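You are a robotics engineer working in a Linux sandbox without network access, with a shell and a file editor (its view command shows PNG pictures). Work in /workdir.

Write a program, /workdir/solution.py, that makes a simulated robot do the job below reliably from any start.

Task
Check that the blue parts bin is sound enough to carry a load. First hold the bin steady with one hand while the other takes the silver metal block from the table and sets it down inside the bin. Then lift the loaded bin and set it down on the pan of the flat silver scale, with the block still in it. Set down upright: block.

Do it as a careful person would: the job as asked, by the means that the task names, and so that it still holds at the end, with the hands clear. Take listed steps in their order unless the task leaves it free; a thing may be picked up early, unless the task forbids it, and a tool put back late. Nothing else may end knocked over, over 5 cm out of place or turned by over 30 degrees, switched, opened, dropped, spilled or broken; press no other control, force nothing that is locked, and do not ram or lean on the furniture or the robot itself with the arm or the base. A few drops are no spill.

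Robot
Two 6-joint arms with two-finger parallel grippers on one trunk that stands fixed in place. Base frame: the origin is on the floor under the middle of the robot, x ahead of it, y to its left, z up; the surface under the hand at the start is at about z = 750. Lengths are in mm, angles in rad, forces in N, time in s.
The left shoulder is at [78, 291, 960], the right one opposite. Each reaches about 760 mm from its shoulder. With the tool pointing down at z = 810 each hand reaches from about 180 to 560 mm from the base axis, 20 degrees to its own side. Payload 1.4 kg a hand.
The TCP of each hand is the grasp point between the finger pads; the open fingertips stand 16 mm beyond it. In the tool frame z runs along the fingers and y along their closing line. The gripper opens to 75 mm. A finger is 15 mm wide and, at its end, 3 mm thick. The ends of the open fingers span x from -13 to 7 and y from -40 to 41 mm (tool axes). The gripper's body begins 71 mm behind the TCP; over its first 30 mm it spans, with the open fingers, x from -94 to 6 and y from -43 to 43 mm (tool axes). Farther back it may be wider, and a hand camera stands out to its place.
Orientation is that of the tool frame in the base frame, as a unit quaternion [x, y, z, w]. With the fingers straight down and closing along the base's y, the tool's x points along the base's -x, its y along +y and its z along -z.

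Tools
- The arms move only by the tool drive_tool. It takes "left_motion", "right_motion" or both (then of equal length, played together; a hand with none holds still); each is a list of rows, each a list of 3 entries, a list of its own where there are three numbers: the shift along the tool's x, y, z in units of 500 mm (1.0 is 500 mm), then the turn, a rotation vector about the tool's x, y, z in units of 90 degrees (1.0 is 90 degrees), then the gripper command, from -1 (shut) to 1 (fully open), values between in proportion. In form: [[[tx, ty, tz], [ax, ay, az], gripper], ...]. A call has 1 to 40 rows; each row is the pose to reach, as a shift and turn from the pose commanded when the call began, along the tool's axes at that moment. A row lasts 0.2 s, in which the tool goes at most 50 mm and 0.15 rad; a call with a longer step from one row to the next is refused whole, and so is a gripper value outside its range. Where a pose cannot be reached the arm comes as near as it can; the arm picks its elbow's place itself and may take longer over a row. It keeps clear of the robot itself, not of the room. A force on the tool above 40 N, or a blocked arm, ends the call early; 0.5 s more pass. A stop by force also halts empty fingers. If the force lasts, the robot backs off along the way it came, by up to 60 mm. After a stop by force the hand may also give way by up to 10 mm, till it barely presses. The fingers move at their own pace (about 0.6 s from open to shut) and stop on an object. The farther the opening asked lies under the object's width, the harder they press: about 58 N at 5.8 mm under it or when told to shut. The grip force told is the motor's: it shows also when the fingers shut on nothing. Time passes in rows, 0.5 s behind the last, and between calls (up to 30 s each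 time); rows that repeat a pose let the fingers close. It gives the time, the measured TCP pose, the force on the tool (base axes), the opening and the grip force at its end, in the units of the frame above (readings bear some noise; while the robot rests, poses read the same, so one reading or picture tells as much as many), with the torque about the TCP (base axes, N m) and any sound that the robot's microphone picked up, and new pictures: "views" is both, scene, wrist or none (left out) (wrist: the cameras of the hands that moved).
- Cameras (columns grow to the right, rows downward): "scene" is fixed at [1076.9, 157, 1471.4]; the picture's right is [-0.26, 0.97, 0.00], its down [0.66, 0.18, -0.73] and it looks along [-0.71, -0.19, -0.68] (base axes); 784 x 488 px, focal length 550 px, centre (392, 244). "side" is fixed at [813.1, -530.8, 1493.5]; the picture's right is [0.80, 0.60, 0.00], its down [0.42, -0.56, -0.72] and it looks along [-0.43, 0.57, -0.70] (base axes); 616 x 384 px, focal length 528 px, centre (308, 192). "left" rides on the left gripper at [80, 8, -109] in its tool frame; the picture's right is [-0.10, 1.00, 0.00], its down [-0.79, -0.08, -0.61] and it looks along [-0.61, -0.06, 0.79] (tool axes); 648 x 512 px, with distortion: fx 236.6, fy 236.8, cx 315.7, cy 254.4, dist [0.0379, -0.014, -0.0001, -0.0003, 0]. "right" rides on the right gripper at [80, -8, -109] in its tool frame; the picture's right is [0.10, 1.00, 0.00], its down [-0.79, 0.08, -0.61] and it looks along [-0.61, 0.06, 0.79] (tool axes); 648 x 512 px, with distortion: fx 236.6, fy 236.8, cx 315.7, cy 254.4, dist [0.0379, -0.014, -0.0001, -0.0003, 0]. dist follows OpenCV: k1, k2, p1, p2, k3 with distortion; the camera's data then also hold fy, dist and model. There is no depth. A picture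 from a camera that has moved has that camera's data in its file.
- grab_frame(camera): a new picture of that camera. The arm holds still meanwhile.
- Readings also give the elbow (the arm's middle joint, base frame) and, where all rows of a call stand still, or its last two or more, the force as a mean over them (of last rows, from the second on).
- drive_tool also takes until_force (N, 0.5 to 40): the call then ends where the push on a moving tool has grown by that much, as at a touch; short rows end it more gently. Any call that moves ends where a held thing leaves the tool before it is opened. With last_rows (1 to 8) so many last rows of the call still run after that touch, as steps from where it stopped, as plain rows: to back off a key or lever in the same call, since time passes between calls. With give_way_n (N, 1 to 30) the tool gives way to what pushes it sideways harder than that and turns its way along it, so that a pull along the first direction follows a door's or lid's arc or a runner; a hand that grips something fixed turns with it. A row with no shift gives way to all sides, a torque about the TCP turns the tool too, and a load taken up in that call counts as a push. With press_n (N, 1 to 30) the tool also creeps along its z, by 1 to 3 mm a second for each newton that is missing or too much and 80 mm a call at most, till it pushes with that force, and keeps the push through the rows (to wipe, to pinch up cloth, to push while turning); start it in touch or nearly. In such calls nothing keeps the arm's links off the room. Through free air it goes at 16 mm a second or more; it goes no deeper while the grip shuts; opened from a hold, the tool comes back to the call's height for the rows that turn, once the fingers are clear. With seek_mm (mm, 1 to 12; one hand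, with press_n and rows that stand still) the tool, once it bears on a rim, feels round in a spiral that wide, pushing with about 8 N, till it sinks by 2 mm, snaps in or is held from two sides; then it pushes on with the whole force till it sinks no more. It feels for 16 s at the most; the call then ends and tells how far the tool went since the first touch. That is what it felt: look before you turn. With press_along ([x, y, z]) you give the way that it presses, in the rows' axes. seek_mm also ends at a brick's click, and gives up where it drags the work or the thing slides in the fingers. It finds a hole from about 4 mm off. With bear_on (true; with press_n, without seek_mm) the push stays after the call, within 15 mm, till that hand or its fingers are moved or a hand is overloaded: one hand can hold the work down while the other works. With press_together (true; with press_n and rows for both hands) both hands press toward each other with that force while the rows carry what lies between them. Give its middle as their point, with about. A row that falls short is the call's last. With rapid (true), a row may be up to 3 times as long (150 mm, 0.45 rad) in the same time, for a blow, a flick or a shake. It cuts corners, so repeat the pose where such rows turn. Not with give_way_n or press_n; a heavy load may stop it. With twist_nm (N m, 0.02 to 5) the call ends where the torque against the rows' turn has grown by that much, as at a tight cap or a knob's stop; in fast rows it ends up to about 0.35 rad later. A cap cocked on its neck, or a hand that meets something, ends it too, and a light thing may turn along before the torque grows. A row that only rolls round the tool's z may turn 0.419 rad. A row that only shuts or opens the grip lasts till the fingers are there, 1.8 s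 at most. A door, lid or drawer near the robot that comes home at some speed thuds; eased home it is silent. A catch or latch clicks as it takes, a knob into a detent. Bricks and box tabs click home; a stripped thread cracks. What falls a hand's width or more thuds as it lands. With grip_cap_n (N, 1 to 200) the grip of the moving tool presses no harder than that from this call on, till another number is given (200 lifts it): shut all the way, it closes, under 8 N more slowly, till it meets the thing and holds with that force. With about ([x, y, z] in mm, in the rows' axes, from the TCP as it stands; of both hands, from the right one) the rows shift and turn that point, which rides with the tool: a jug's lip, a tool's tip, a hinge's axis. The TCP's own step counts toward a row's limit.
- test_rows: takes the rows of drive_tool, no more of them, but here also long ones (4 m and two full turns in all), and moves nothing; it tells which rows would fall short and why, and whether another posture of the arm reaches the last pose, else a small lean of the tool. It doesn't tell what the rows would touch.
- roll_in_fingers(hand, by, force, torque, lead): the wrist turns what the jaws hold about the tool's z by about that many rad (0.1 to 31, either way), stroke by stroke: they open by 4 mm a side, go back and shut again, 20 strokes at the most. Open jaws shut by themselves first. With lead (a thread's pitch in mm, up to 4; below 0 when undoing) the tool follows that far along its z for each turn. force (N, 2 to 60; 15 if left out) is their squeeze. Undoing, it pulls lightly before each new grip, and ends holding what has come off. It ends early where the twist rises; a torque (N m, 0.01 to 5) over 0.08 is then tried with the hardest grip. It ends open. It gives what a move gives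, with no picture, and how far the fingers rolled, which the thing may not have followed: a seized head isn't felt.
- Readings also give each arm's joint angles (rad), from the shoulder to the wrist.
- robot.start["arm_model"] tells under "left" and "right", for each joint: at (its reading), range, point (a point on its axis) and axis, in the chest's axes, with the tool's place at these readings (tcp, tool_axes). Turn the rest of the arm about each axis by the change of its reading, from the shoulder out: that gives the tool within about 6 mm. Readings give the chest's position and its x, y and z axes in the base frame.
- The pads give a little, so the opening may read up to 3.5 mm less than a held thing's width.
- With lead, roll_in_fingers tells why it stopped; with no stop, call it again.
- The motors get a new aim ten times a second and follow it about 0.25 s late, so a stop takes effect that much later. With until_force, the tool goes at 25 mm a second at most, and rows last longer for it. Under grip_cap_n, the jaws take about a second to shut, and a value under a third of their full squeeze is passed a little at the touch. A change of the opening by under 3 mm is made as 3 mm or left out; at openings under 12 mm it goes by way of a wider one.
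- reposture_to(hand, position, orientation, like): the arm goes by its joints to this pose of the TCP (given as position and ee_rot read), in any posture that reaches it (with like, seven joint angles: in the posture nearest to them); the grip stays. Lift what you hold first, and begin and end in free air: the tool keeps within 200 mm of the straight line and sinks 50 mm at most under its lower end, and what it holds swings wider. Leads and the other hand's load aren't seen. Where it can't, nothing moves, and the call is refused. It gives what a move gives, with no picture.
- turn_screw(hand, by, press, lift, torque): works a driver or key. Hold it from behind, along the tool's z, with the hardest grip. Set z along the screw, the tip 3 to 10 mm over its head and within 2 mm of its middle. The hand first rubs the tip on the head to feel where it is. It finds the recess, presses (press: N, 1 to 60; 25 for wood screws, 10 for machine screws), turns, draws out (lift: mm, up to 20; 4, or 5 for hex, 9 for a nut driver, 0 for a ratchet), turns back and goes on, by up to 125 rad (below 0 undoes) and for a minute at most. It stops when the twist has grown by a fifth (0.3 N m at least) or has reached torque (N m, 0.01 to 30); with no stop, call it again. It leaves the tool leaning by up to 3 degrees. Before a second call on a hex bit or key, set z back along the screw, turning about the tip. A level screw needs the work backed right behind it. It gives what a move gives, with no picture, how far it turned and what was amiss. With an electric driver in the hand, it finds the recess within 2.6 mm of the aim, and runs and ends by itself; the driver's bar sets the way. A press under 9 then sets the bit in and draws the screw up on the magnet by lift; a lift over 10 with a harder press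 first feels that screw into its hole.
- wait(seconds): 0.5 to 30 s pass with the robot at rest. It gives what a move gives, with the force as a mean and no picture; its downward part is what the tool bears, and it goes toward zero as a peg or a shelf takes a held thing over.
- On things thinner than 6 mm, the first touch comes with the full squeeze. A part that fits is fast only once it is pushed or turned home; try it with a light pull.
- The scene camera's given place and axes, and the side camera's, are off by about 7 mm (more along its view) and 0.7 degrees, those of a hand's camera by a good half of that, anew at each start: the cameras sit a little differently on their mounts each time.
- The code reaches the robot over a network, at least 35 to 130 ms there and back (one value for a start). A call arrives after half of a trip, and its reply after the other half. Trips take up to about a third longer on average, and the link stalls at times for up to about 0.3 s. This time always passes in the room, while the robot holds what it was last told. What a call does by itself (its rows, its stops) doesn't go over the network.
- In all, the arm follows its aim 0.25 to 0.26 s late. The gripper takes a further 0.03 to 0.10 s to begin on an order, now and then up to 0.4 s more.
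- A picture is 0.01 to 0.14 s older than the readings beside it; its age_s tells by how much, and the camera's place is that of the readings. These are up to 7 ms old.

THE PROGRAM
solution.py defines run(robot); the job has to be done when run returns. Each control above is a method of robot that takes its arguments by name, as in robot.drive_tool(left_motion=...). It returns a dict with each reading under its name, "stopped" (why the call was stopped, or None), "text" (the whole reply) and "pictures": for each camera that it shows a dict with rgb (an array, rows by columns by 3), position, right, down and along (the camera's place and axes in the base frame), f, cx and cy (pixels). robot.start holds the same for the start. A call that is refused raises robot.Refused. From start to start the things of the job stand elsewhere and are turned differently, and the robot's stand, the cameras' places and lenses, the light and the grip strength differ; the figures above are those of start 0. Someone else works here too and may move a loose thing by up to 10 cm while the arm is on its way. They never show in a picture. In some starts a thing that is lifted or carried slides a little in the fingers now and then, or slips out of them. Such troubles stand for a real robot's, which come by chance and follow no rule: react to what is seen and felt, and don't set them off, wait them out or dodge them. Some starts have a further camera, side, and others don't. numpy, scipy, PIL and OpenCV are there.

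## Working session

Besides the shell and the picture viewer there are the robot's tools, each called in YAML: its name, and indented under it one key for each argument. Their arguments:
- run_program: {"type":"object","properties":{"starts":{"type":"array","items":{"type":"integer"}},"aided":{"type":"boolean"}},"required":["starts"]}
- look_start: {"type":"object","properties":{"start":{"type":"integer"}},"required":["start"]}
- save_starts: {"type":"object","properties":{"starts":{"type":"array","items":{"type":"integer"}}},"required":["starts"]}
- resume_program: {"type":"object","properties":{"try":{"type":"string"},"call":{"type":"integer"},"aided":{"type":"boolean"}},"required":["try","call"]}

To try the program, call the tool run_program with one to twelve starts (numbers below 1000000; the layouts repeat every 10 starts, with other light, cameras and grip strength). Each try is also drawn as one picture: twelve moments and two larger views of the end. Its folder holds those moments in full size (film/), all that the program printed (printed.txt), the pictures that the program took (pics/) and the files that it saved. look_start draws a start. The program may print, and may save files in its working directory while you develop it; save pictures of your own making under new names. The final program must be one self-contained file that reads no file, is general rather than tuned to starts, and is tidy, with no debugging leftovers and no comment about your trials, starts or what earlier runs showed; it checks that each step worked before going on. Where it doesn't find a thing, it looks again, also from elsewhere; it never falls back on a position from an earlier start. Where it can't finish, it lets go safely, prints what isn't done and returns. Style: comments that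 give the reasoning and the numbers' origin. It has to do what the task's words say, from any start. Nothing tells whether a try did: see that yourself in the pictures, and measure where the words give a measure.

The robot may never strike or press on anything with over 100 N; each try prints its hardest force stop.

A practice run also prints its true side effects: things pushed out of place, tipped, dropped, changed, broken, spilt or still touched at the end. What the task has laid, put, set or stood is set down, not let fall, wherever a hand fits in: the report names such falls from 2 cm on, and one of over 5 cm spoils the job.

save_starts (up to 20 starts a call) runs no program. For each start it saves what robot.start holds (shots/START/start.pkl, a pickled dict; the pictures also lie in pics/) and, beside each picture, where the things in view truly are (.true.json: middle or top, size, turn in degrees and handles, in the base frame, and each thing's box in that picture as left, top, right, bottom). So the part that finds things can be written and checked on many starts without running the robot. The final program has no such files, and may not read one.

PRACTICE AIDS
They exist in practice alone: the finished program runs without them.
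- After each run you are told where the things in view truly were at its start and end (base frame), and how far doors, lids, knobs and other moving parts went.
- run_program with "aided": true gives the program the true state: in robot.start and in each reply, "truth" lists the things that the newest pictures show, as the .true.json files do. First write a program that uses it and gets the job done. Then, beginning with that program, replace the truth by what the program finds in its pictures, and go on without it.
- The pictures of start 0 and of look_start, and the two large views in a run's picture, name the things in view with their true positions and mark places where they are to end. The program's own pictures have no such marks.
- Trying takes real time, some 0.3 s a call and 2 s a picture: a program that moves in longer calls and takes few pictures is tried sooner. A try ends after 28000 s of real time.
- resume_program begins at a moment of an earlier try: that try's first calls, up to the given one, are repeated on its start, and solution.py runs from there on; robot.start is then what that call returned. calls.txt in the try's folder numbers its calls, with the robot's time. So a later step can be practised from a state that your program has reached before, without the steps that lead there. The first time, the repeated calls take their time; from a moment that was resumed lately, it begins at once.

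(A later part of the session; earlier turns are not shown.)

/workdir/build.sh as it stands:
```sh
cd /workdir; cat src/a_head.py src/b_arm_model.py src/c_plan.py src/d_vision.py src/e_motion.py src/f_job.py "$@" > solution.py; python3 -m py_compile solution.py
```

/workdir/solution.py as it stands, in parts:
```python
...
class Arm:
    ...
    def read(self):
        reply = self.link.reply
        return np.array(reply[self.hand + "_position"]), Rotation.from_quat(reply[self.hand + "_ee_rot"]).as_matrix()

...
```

run_program:
  starts: [74,76,77,78,79]
  aided: true

```text
start 74: the program ran to its end; ended at 536 s after 414 calls; force stops 0; side effects: none; picture: runs/055_start74/film.png
truly, at the start (base frame, mm): blue parts bin middle [491.0, -56.0, 812.0], turned 77.0 degrees; short test block middle [359.0, -187.0, 787.0], turned -56.0 degrees; cover bin top [491.0, -56.0, 754.0], turned 77.0 degrees; parts scale pan top [677.0, 143.0, 768.0], turned -135.0 degrees; usb stick middle [316.0, -340.0, 754.0], turned -65.0 degrees; parts scale tare button middle [565.0, 178.0, 769.0], slid to -0.0 (shut 0.0, open 2.0); speed dial middle [488.0, -350.0, 804.0], turned to 70.0 degrees (shut 0.0, open 70.0); probe button middle [517.0, -319.0, 798.0], slid to -0.0 (shut 0.0, open 3.0); down button middle [538.0, -293.0, 798.0], slid to -0.0 (shut 0.0, open 3.0); power switch middle [573.0, -264.0, 798.0], turned to 20.0 degrees (shut 0.0, open 20.0); cycle button middle [539.0, -337.0, 798.0], slid to -0.0 (shut 0.0, open 3.0); up button middle [560.0, -311.0, 798.0], slid to -0.0 (shut 0.0, open 3.0); jog box middle [558.0, -330.0, 773.0], turned -129.0 degrees; emergency stop middle [534.0, -387.0, 815.0], slid to 0.0 (shut 0.0, open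 7.0); parts scale middle [665.0, 156.0, 759.0], turned -135.0 degrees
truly, at the end (base frame, mm): blue parts bin middle [685.0, 134.0, 830.0], turned 137.0 degrees; short test block middle [731.0, 174.0, 809.0], turned 123.0 degrees; cover bin top [685.0, 134.0, 772.0], turned 137.0 degrees; parts scale pan top [677.0, 143.0, 768.0], turned -135.0 degrees; usb stick middle [316.0, -340.0, 754.0], turned -65.0 degrees; speed dial middle [488.0, -350.0, 804.0], turned to 70.0 degrees (shut 0.0, open 70.0); probe button middle [517.0, -319.0, 798.0], slid to -0.0 (shut 0.0, open 3.0); emergency stop middle [534.0, -387.0, 815.0], slid to 0.0 (shut 0.0, open 7.0); cycle button middle [539.0, -337.0, 798.0], slid to -0.0 (shut 0.0, open 3.0); down button middle [538.0, -293.0, 798.0], slid to -0.0 (shut 0.0, open 3.0); up button middle [560.0, -311.0, 798.0], slid to -0.0 (shut 0.0, open 3.0); jog box middle [558.0, -330.0, 773.0], turned -129.0 degrees; power switch middle [573.0, -264.0, 798.0], turned to 20.0 degrees (shut 0.0, open 20.0); parts scale tare button middle [565.0, 178.0, 769.0], slid to -0.0 (shut 0.0, open 2.0); parts scale middle [665.0, 156.0, 759.0], turned -135.0 degrees
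truly, parts that move: parts scale tare button slides from 0 (shut) to 2 (open) mm: -0 at the start, -0 to -0 on the way, -0 at the end; speed dial turns from 0 (shut) to 70 (open) degrees: 70 at the start, 70 to 70 on the way, 70 at the end; probe button slides from 0 (shut) to 3 (open) mm: -0 at the start, -0 to -0 on the way, -0 at the end; down button slides from 0 (shut) to 3 (open) mm: -0 at the start, -0 to -0 on the way, -0 at the end; power switch turns from 0 (shut) to 20 (open) degrees: 20 at the start, 20 to 20 on the way, 20 at the end; cycle button slides from 0 (shut) to 3 (open) mm: -0 at the start, -0 to -0 on the way, -0 at the end; up button slides from 0 (shut) to 3 (open) mm: -0 at the start, -0 to -0 on the way, -0 at the end; emergency stop slides from 0 (shut) to 7 (open) mm: 0 at the start, 0 to 0 on the way, 0 at the end
Trouble: it slipped (injected).
Trouble: it slipped out of the right hand.
Trouble: it slipped out of the right hand.
Trouble: it slipped out of the right hand.
Trouble: it slipped out of the right hand.
Done: the bin stands on the scale's pan with the block upright in it.

start 76: the program ran to its end; ended at 178 s after 152 calls; force stops 0; side effects: none; picture: runs/055_start76/film.png
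truly, at the start (base frame, mm): blue parts bin middle [467.0, 5.0, 812.0], turned 36.0 degrees; short test block middle [269.0, -102.0, 787.0], turned -166.0 degrees; cover bin top [467.0, 5.0, 754.0], turned 36.0 degrees; parts scale pan top [677.0, 143.0, 768.0], turned -135.0 degrees; usb stick middle [316.0, -340.0, 754.0], turned -65.0 degrees; speed dial middle [488.0, -350.0, 804.0], turned to 70.0 degrees (shut 0.0, open 70.0); probe button middle [517.0, -319.0, 798.0], slid to -0.0 (shut 0.0, open 3.0); down button middle [538.0, -293.0, 798.0], slid to -0.0 (shut 0.0, open 3.0); parts scale tare button middle [565.0, 178.0, 769.0], slid to -0.0 (shut 0.0, open 2.0); power switch middle [573.0, -264.0, 798.0], turned to 20.0 degrees (shut 0.0, open 20.0); cycle button middle [539.0, -337.0, 798.0], slid to -0.0 (shut 0.0, open 3.0); up button middle [560.0, -311.0, 798.0], slid to -0.0 (shut 0.0, open 3.0); jog box middle [558.0, -330.0, 773.0], turned -129.0 degrees; emergency stop middle [534.0, -387.0, 815.0], slid to 0.0 (shut 0.0, open 7.0); parts scale middle [665.0, 156.0, 759.0], turned -135.0 degrees
truly, at the end (base frame, mm): blue parts bin middle [687.0, 131.0, 830.0], turned 131.0 degrees; short test block middle [719.0, 161.0, 809.0], turned -140.0 degrees; parts scale pan top [677.0, 143.0, 768.0], turned -135.0 degrees; speed dial middle [488.0, -350.0, 804.0], turned to 70.0 degrees (shut 0.0, open 70.0); usb stick middle [316.0, -340.0, 754.0], turned -65.0 degrees; probe button middle [517.0, -319.0, 798.0], slid to -0.0 (shut 0.0, open 3.0); emergency stop middle [534.0, -387.0, 815.0], slid to 0.0 (shut 0.0, open 7.0); down button middle [538.0, -293.0, 798.0], slid to -0.0 (shut 0.0, open 3.0); cycle button middle [539.0, -337.0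, 798.0], slid to -0.0 (shut 0.0, open 3.0); up button middle [560.0, -311.0, 798.0], slid to -0.0 (shut 0.0, open 3.0); jog box middle [558.0, -330.0, 773.0], turned -129.0 degrees; power switch middle [573.0, -264.0, 798.0], turned to 20.0 degrees (shut 0.0, open 20.0); parts scale tare button middle [565.0, 178.0, 769.0], slid to -0.0 (shut 0.0, open 2.0); parts scale middle [665.0, 156.0, 759.0], turned -135.0 degrees
truly, parts that move: speed dial turns from 0 (shut) to 70 (open) degrees: 70 at the start, 70 to 70 on the way, 70 at the end; probe button slides from 0 (shut) to 3 (open) mm: -0 at the start, -0 to -0 on the way, -0 at the end; down button slides from 0 (shut) to 3 (open) mm: -0 at the start, -0 to -0 on the way, -0 at the end; parts scale tare button slides from 0 (shut) to 2 (open) mm: -0 at the start, -0 to -0 on the way, -0 at the end; power switch turns from 0 (shut) to 20 (open) degrees: 20 at the start, 20 to 20 on the way, 20 at the end; cycle button slides from 0 (shut) to 3 (open) mm: -0 at the start, -0 to -0 on the way, -0 at the end; up button slides from 0 (shut) to 3 (open) mm: -0 at the start, -0 to -0 on the way, -0 at the end; emergency stop slides from 0 (shut) to 7 (open) mm: 0 at the start, 0 to 0 on the way, 0 at the end
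Trouble: it slipped (injected).
Done: the bin stands on the scale's pan with the block upright in it.

start 77: the program ran to its end; ended at 163 s after 148 calls; force stops 0; side effects: none; picture: runs/055_start77/film.png
truly, at the start (base frame, mm): blue parts bin middle [440.0, -71.0, 812.0], turned -97.0 degrees; short test block middle [486.0, -202.0, 787.0], turned 49.0 degrees; cover bin top [440.0, -71.0, 754.0], turned -97.0 degrees; parts scale pan top [578.0, 180.0, 768.0], turned -90.0 degrees; parts scale tare button middle [474.0, 125.0, 769.0], slid to -0.0 (shut 0.0, open 2.0); parts scale middle [560.0, 180.0, 759.0], turned -90.0 degrees
truly, at the end (base frame, mm): blue parts bin middle [580.0, 177.0, 830.0], turned -140.0 degrees; short test block middle [568.0, 168.0, 809.0], turned 9.0 degrees; cover bin top [580.0, 177.0, 772.0], turned -140.0 degrees; parts scale pan top [578.0, 180.0, 768.0], turned -90.0 degrees; parts scale tare button middle [474.0, 125.0, 769.0], slid to -0.0 (shut 0.0, open 2.0); parts scale middle [560.0, 180.0, 759.0], turned -90.0 degrees; usb stick middle [664.0, -417.0, 754.0], turned -20.0 degrees
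truly, parts that move: parts scale tare button slides from 0 (shut) to 2 (open) mm: -0 at the start, -0 to -0 on the way, -0 at the end; power switch turns from 0 (shut) to 20 (open) degrees: 20 at the start, 20 to 20 on the way, 20 at the end; down button slides from 0 (shut) to 3 (open) mm: -0 at the start, -0 to -0 on the way, -0 at the end; up button slides from 0 (shut) to 3 (open) mm: -0 at the start, -0 to -0 on the way, -0 at the end; probe button slides from 0 (shut) to 3 (open) mm: -0 at the start, -0 to -0 on the way, -0 at the end; speed dial turns from 0 (shut) to 70 (open) degrees: 70 at the start, 70 to 70 on the way, 70 at the end; cycle button slides from 0 (shut) to 3 (open) mm: -0 at the start, -0 to -0 on the way, -0 at the end; emergency stop slides from 0 (shut) to 7 (open) mm: 0 at the start, 0 to 0 on the way, 0 at the end
Trouble: the bin is not where it was.
Trouble: it slipped (injected).
Done: the bin stands on the scale's pan with the block upright in it.

start 78: the program ran to its end; ended at 503 s after 386 calls; force stops 0; side effects: none; picture: runs/055_start78/film.png
truly, at the start (base frame, mm): blue parts bin middle [445.0, -28.0, 812.0], turned -158.0 degrees; short test block middle [316.0, -151.0, 787.0], turned -83.0 degrees; cover bin top [445.0, -28.0, 754.0], turned -158.0 degrees; parts scale pan top [713.0, 107.0, 768.0], turned -135.0 degrees; usb stick middle [352.0, -375.0, 754.0], turned -65.0 degrees; speed dial middle [523.0, -385.0, 804.0], turned to 70.0 degrees (shut 0.0, open 70.0); probe button middle [552.0, -354.0, 798.0], slid to -0.0 (shut 0.0, open 3.0); down button middle [573.0, -329.0, 798.0], slid to -0.0 (shut 0.0, open 3.0); power switch middle [608.0, -300.0, 798.0], turned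 to 20.0 degrees (shut 0.0, open 20.0); cycle button middle [575.0, -373.0, 798.0], slid to -0.0 (shut 0.0, open 3.0); up button middle [595.0, -347.0, 798.0], slid to -0.0 (shut 0.0, open 3.0); parts scale tare button middle [600.0, 142.0, 769.0], slid to -0.0 (shut 0.0, open 2.0); emergency stop middle [569.0, -423.0, 815.0], slid to 0.0 (shut 0.0, open 7.0); jog box middle [593.0, -366.0, 773.0], turned -129.0 degrees; parts scale middle [700.0, 120.0, 759.0], turned -135.0 degrees
truly, at the end (base frame, mm): blue parts bin middle [721.0, 114.0, 830.0], turned -163.0 degrees; short test block middle [791.0, 59.0, 809.0], turned 17.0 degrees; cover bin top [721.0, 114.0, 772.0], turned -163.0 degrees; parts scale pan top [713.0, 107.0, 768.0], turned -135.0 degrees; usb stick middle [352.0, -375.0, 754.0], turned -65.0 degrees; speed dial middle [523.0, -385.0, 804.0], turned to 70.0 degrees (shut 0.0, open 70.0); probe button middle [552.0, -354.0, 798.0], slid to -0.0 (shut 0.0, open 3.0); down button middle [573.0, -329.0, 798.0], slid to -0.0 (shut 0.0, open 3.0); cycle button middle [575.0, -373.0, 798.0], slid to -0.0 (shut 0.0, open 3.0); emergency stop middle [569.0, -423.0, 815.0], slid to 0.0 (shut 0.0, open 7.0); up button middle [595.0, -347.0, 798.0], slid to -0.0 (shut 0.0, open 3.0); power switch middle [608.0, -300.0, 798.0], turned to 20.0 degrees (shut 0.0, open 20.0); jog box middle [593.0, -366.0, 773.0], turned -129.0 degrees; parts scale tare button middle [600.0, 142.0, 769.0], slid to -0.0 (shut 0.0, open 2.0)
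truly, parts that move: speed dial turns from 0 (shut) to 70 (open) degrees: 70 at the start, 70 to 70 on the way, 70 at the end; probe button slides from 0 (shut) to 3 (open) mm: -0 at the start, -0 to -0 on the way, -0 at the end; down button slides from 0 (shut) to 3 (open) mm: -0 at the start, -0 to -0 on the way, -0 at the end; power switch turns from 0 (shut) to 20 (open) degrees: 20 at the start, 20 to 20 on the way, 20 at the end; cycle button slides from 0 (shut) to 3 (open) mm: -0 at the start, -0 to -0 on the way, -0 at the end; up button slides from 0 (shut) to 3 (open) mm: -0 at the start, -0 to -0 on the way, -0 at the end; parts scale tare button slides from 0 (shut) to 2 (open) mm: -0 at the start, -0 to -0 on the way, -0 at the end; emergency stop slides from 0 (shut) to 7 (open) mm: 0 at the start, 0 to 0 on the way, 0 at the end
Trouble: it slipped out of the right hand.
Trouble: it slipped out of the right hand.
Trouble: it slipped (injected).
Trouble: it slipped (injected).
Trouble: it slipped out of the right hand.
Trouble: it slipped out of the left hand.
Done: the bin stands on the scale's pan with the block upright in it.

start 79: the program ran to its end; ended at 277 s after 223 calls; force stops 0; side effects: none; picture: runs/055_start79/film.png
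truly, at the start (base frame, mm): blue parts bin middle [474.0, 4.0, 812.0], turned -132.0 degrees; short test block middle [313.0, -159.0, 787.0], turned -174.0 degrees; cover bin top [474.0, 4.0, 754.0], turned -132.0 degrees; parts scale pan top [677.0, 143.0, 768.0], turned -135.0 degrees; usb stick middle [316.0, -340.0, 754.0], turned -65.0 degrees; speed dial middle [488.0, -350.0, 804.0], turned to 70.0 degrees (shut 0.0, open 70.0); probe button middle [517.0, -319.0, 798.0], slid to -0.0 (shut 0.0, open 3.0); down button middle [538.0, -293.0, 798.0], slid to -0.0 (shut 0.0, open 3.0); power switch middle [573.0, -264.0, 798.0], turned to 20.0 degrees (shut 0.0, open 20.0); cycle button middle [539.0, -337.0, 798.0], slid to -0.0 (shut 0.0, open 3.0); parts scale tare button middle [565.0, 178.0, 769.0], slid to -0.0 (shut 0.0, open 2.0); up button middle [560.0, -311.0, 798.0], slid to -0.0 (shut 0.0, open 3.0); emergency stop middle [534.0, -387.0, 815.0], slid to 0.0 (shut 0.0, open 7.0); jog box middle [558.0, -330.0, 773.0], turned -129.0 degrees; parts scale middle [665.0, 156.0, 759.0], turned -135.0 degrees
truly, at the end (base frame, mm): blue parts bin middle [698.0, 155.0, 830.0], turned -156.0 degrees; short test block middle [731.0, 119.0, 809.0], turned -155.0 degrees; cover bin top [698.0, 155.0, 772.0], turned -156.0 degrees; parts scale pan top [677.0, 143.0, 768.0], turned -135.0 degrees; usb stick middle [316.0, -340.0, 754.0], turned -65.0 degrees; speed dial middle [488.0, -350.0, 804.0], turned to 70.0 degrees (shut 0.0, open 70.0); probe button middle [517.0, -319.0, 798.0], slid to -0.0 (shut 0.0, open 3.0); emergency stop middle [534.0, -387.0, 815.0], slid to 0.0 (shut 0.0, open 7.0); down button middle [538.0, -293.0, 798.0], slid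 to -0.0 (shut 0.0, open 3.0); cycle button middle [539.0, -337.0, 798.0], slid to -0.0 (shut 0.0, open 3.0); up button middle [560.0, -311.0, 798.0], slid to -0.0 (shut 0.0, open 3.0); jog box middle [558.0, -330.0, 773.0], turned -129.0 degrees; power switch middle [573.0, -264.0, 798.0], turned to 20.0 degrees (shut 0.0, open 20.0); parts scale tare button middle [565.0, 178.0, 769.0], slid to -0.0 (shut 0.0, open 2.0)
truly, parts that move: speed dial turns from 0 (shut) to 70 (open) degrees: 70 at the start, 70 to 70 on the way, 70 at the end; probe button slides from 0 (shut) to 3 (open) mm: -0 at the start, -0 to -0 on the way, -0 at the end; down button slides from 0 (shut) to 3 (open) mm: -0 at the start, -0 to -0 on the way, -0 at the end; power switch turns from 0 (shut) to 20 (open) degrees: 20 at the start, 20 to 20 on the way, 20 at the end; cycle button slides from 0 (shut) to 3 (open) mm: -0 at the start, -0 to -0 on the way, -0 at the end; parts scale tare button slides from 0 (shut) to 2 (open) mm: -0 at the start, -0 to -0 on the way, -0 at the end; up button slides from 0 (shut) to 3 (open) mm: -0 at the start, -0 to -0 on the way, -0 at the end; emergency stop slides from 0 (shut) to 7 (open) mm: 0 at the start, 0 to 0 on the way, 0 at the end
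Trouble: it slipped (injected).
Trouble: it slipped out of the right hand.
Trouble: it slipped (injected).
Done: the bin stands on the scale's pan with the block upright in it.
```

```bash
cd /workdir; grep -v "see_bin\|see_footing\|see_scale\|make_out\|wipe_block\|look_at" runs/055_start78/log.txt | cut -c1-150 | tail -48; grep -h "BUG" runs/05[3-5]*/log.txt
```

```text
177 266s find_top known False (342 -272 768 y-11 t90) [340 -271 768 y12 t90]
184 276s see_same_block 1.73 (342 -273 768 y-25 t90) [340 -271 768 y12 t90] sc si ri[-4,0,-2,0,-1,2]
188 278s see_same_block 1.51 (342 -273 768 y49 t90) [340 -271 768 y12 t90] sc si ri[-2,0,-2,0,-1,2]
189 282s approach right [ 344.8 -287.3  773.6] z [-0.9  5.1 -8.5] F [0.4, -0.4, 1.5]
190 284s take block right open 35.9 grip [ 5.6 -0.3 14.8] 58
193 287s watch_block 0.74 (346 -270 822 y100 t89) [345 -271 821 y12 t89] grip [ 5.6  4.2 17.1] 58
196 297s watch_block 0.69 (360 -301 822 y119 t1) [358 -308 823 y30 t5] grip [ 6.2  3.8 16.4] 58
199 302s set_down (360 -300 788 y120 t0) held (361 -300 788 y120 t1) F [-3.0, -1.0, 9.5]
206 313s see_block 1.27 (357 -311 787 y121 t0) [356 -309 787 y31 t0] sc si ri[-1,-1,0,-1,-2,2]
210 317s see_same_block 1.47 (356 -311 787 y121 t0) [356 -309 787 y31 t0] sc si ri[1,-1,-1,0,-1,1]
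216 324s see_same_block 1.45 (357 -311 787 y120 t0) [356 -309 787 y31 t0] sc si ri[3,3,2,0,-1,2]
218 329s find_top known True (357 -311 787 y121 t0) [356 -309 787 y31 t0]
222 331s see_same_block 1.52 (357 -310 787 y120 t0) [356 -309 787 y31 t0] sc si ri[2,-4,0,0,0,1]
226 334s see_same_block 1.39 (357 -310 787 y121 t0) [356 -309 787 y31 t0] sc si ri[4,-5,-1,-1,0,2]
227 337s approach right [ 359.1 -311.   814.4] z [ 3.7  2.1 -9. ] F [-0.5, -0.5, 1.8]
228 339s take block right open 35.7 grip [-1.8 -1.8 26.9] 25
  STOP stopped in row 6 (right hand): the held thing left the tool; the commanded pose is now the measured one
## Trouble: it slipped out of the right hand.
236 346s see_block 1.15 (342 -304 787 y120 t0) [341 -303 787 y30 t0] sc si ri[-2,0,2,-1,-1,1]
240 351s see_same_block 1.50 (341 -304 788 y119 t0) [341 -303 787 y30 t0] sc si ri[1,-3,1,-1,0,1]
246 358s see_same_block 1.49 (341 -305 787 y119 t0) [341 -303 787 y30 t0] sc si ri[3,4,2,0,-1,1]
248 363s find_top known True (342 -304 787 y120 t0) [341 -303 787 y30 t0]
252 365s see_same_block 1.51 (342 -304 788 y119 t0) [341 -303 787 y30 t0] sc si ri[2,-4,0,0,0,1]
256 368s see_same_block 1.43 (341 -304 787 y119 t0) [341 -303 787 y30 t0] sc si ri[3,-4,-1,-1,0,1]
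257 371s approach right [ 343.8 -304.7  813.5] z [ 3.8  2.  -9. ] F [-0.2, -1.4, 1.8]
258 373s take block right open 35.7 grip [-1.6 -2.  26. ] 25
261 378s watch_block 0.55 (338 -303 939 y119 t0) [337 -302 937 y31 t0] grip [-3.3 -3.8 24.1] 25
263 383s watch_block 0.64 (468 -74 940 y112 t1) [469 -77 935 y23 t2] grip [-3.3 -5.5 22.9] 25
263 383s watch_rim 0.69 (470 -78 937 y112 t1) [469 -77 935 y23 t2]
267 391s set_down (469 -70 792 y111 t0) held (468 -69 794 y111 t0) F [1.1, 1.0, 5.5]
274 399s see_block 1.06 (471 -70 792 y113 t0) [468 -69 791 y23 t0] sc si
  STOP(rep) stopped (left hand): the held thing left the tool; the commanded pose is now the measured one
## Trouble: it slipped out of the left hand.
288 416s see_block 0.86 (484 -57 792 y118 t0) [481 -56 791 y28 t0] si ri[-3,2,-1,-2,-1,1]
297 432s approach left [356.7 -24.7 850. ] z [ 3.9 -7.5 -5.4] F [-1.9, 2.7, 1.5]
298 434s take bin left open 2.7 grip [ 72.5 -33.8 100. ] 57
309 441s watch_bin 0.44 (442 -26 866 y-153 t0) [435 -23 848 y-153 t3] blk [513 -64 822 y27 t3]
316 446s watch_bin 0.86 (491 -24 838 y-153 t5) [488 -23 837 y-153 t5] blk [565 -64 807 y27 t5]
327 454s watch_bin 0.84 (572 -18 862 y-152 t4) [568 -17 860 y-152 t5] blk [647 -57 832 y28 t5]
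339 463s watch_bin 0.75 (651 -11 864 y-154 t1) [647 -11 862 y-154 t1] blk [725 -54 840 y26 t1]
346 468s watch_bin 0.72 (697 19 864 y-156 t0) [693 19 862 y-156 t0] blk [769 -27 840 y24 t0]
353 472s watch_bin 0.73 (744 39 864 y-156 t0) [739 39 863 y-156 t1] blk [816 -6 840 y24 t1]
361 478s watch_bin 0.77 (740 106 867 y-156 t0) [735 106 866 y-156 t1] blk [812 61 844 y24 t1]
368 482s watch_bin 0.76 (728 115 869 y-163 t1) [724 115 869 y-163 t1] blk [794 61 846 y17 t1]
376 487s watch_bin 0.76 (727 114 851 y-163 t0) [722 114 849 y-163 t1] blk [792 60 826 y17 t1]
378 494s set_down (726 113 768 y-163 t0) held (723 111 766 y-163 t1) F [1.1, 1.0, 2.1]
386 502s see_block 0.93 (798 58 810 y104 t0) [791 59 809 y17 t0] sc si
## Done: the bin stands on the scale's pan with the block upright in it.
```

```bash
cd /workdir && sh build.sh && cp solution.py final_f.py && wc -l solution.py && awk 'length>120' solution.py | wc -l && grep -n -i -E "truth|pickle|open\(|trial|start [0-9]|debug|FAULT" solution.py | head -20; python -c "import ast;ast.parse(open('solution.py').read())" && echo ok
```

```text
1979 solution.py
0
431:    return min(options, key=lambda option: option[0], default=[None] * 3)[1:]
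1019:    draws, best = np.random.default_rng(0).standard_normal((800, 6)), np.zeros(6)
1682:                self.failed.pop()  # no fault of the grip
1834:        cramped = box_distance(self.block[0], *TRUNK_BOXES[0]) < 75 and min(picks, default=np.inf) > 3
ok
```

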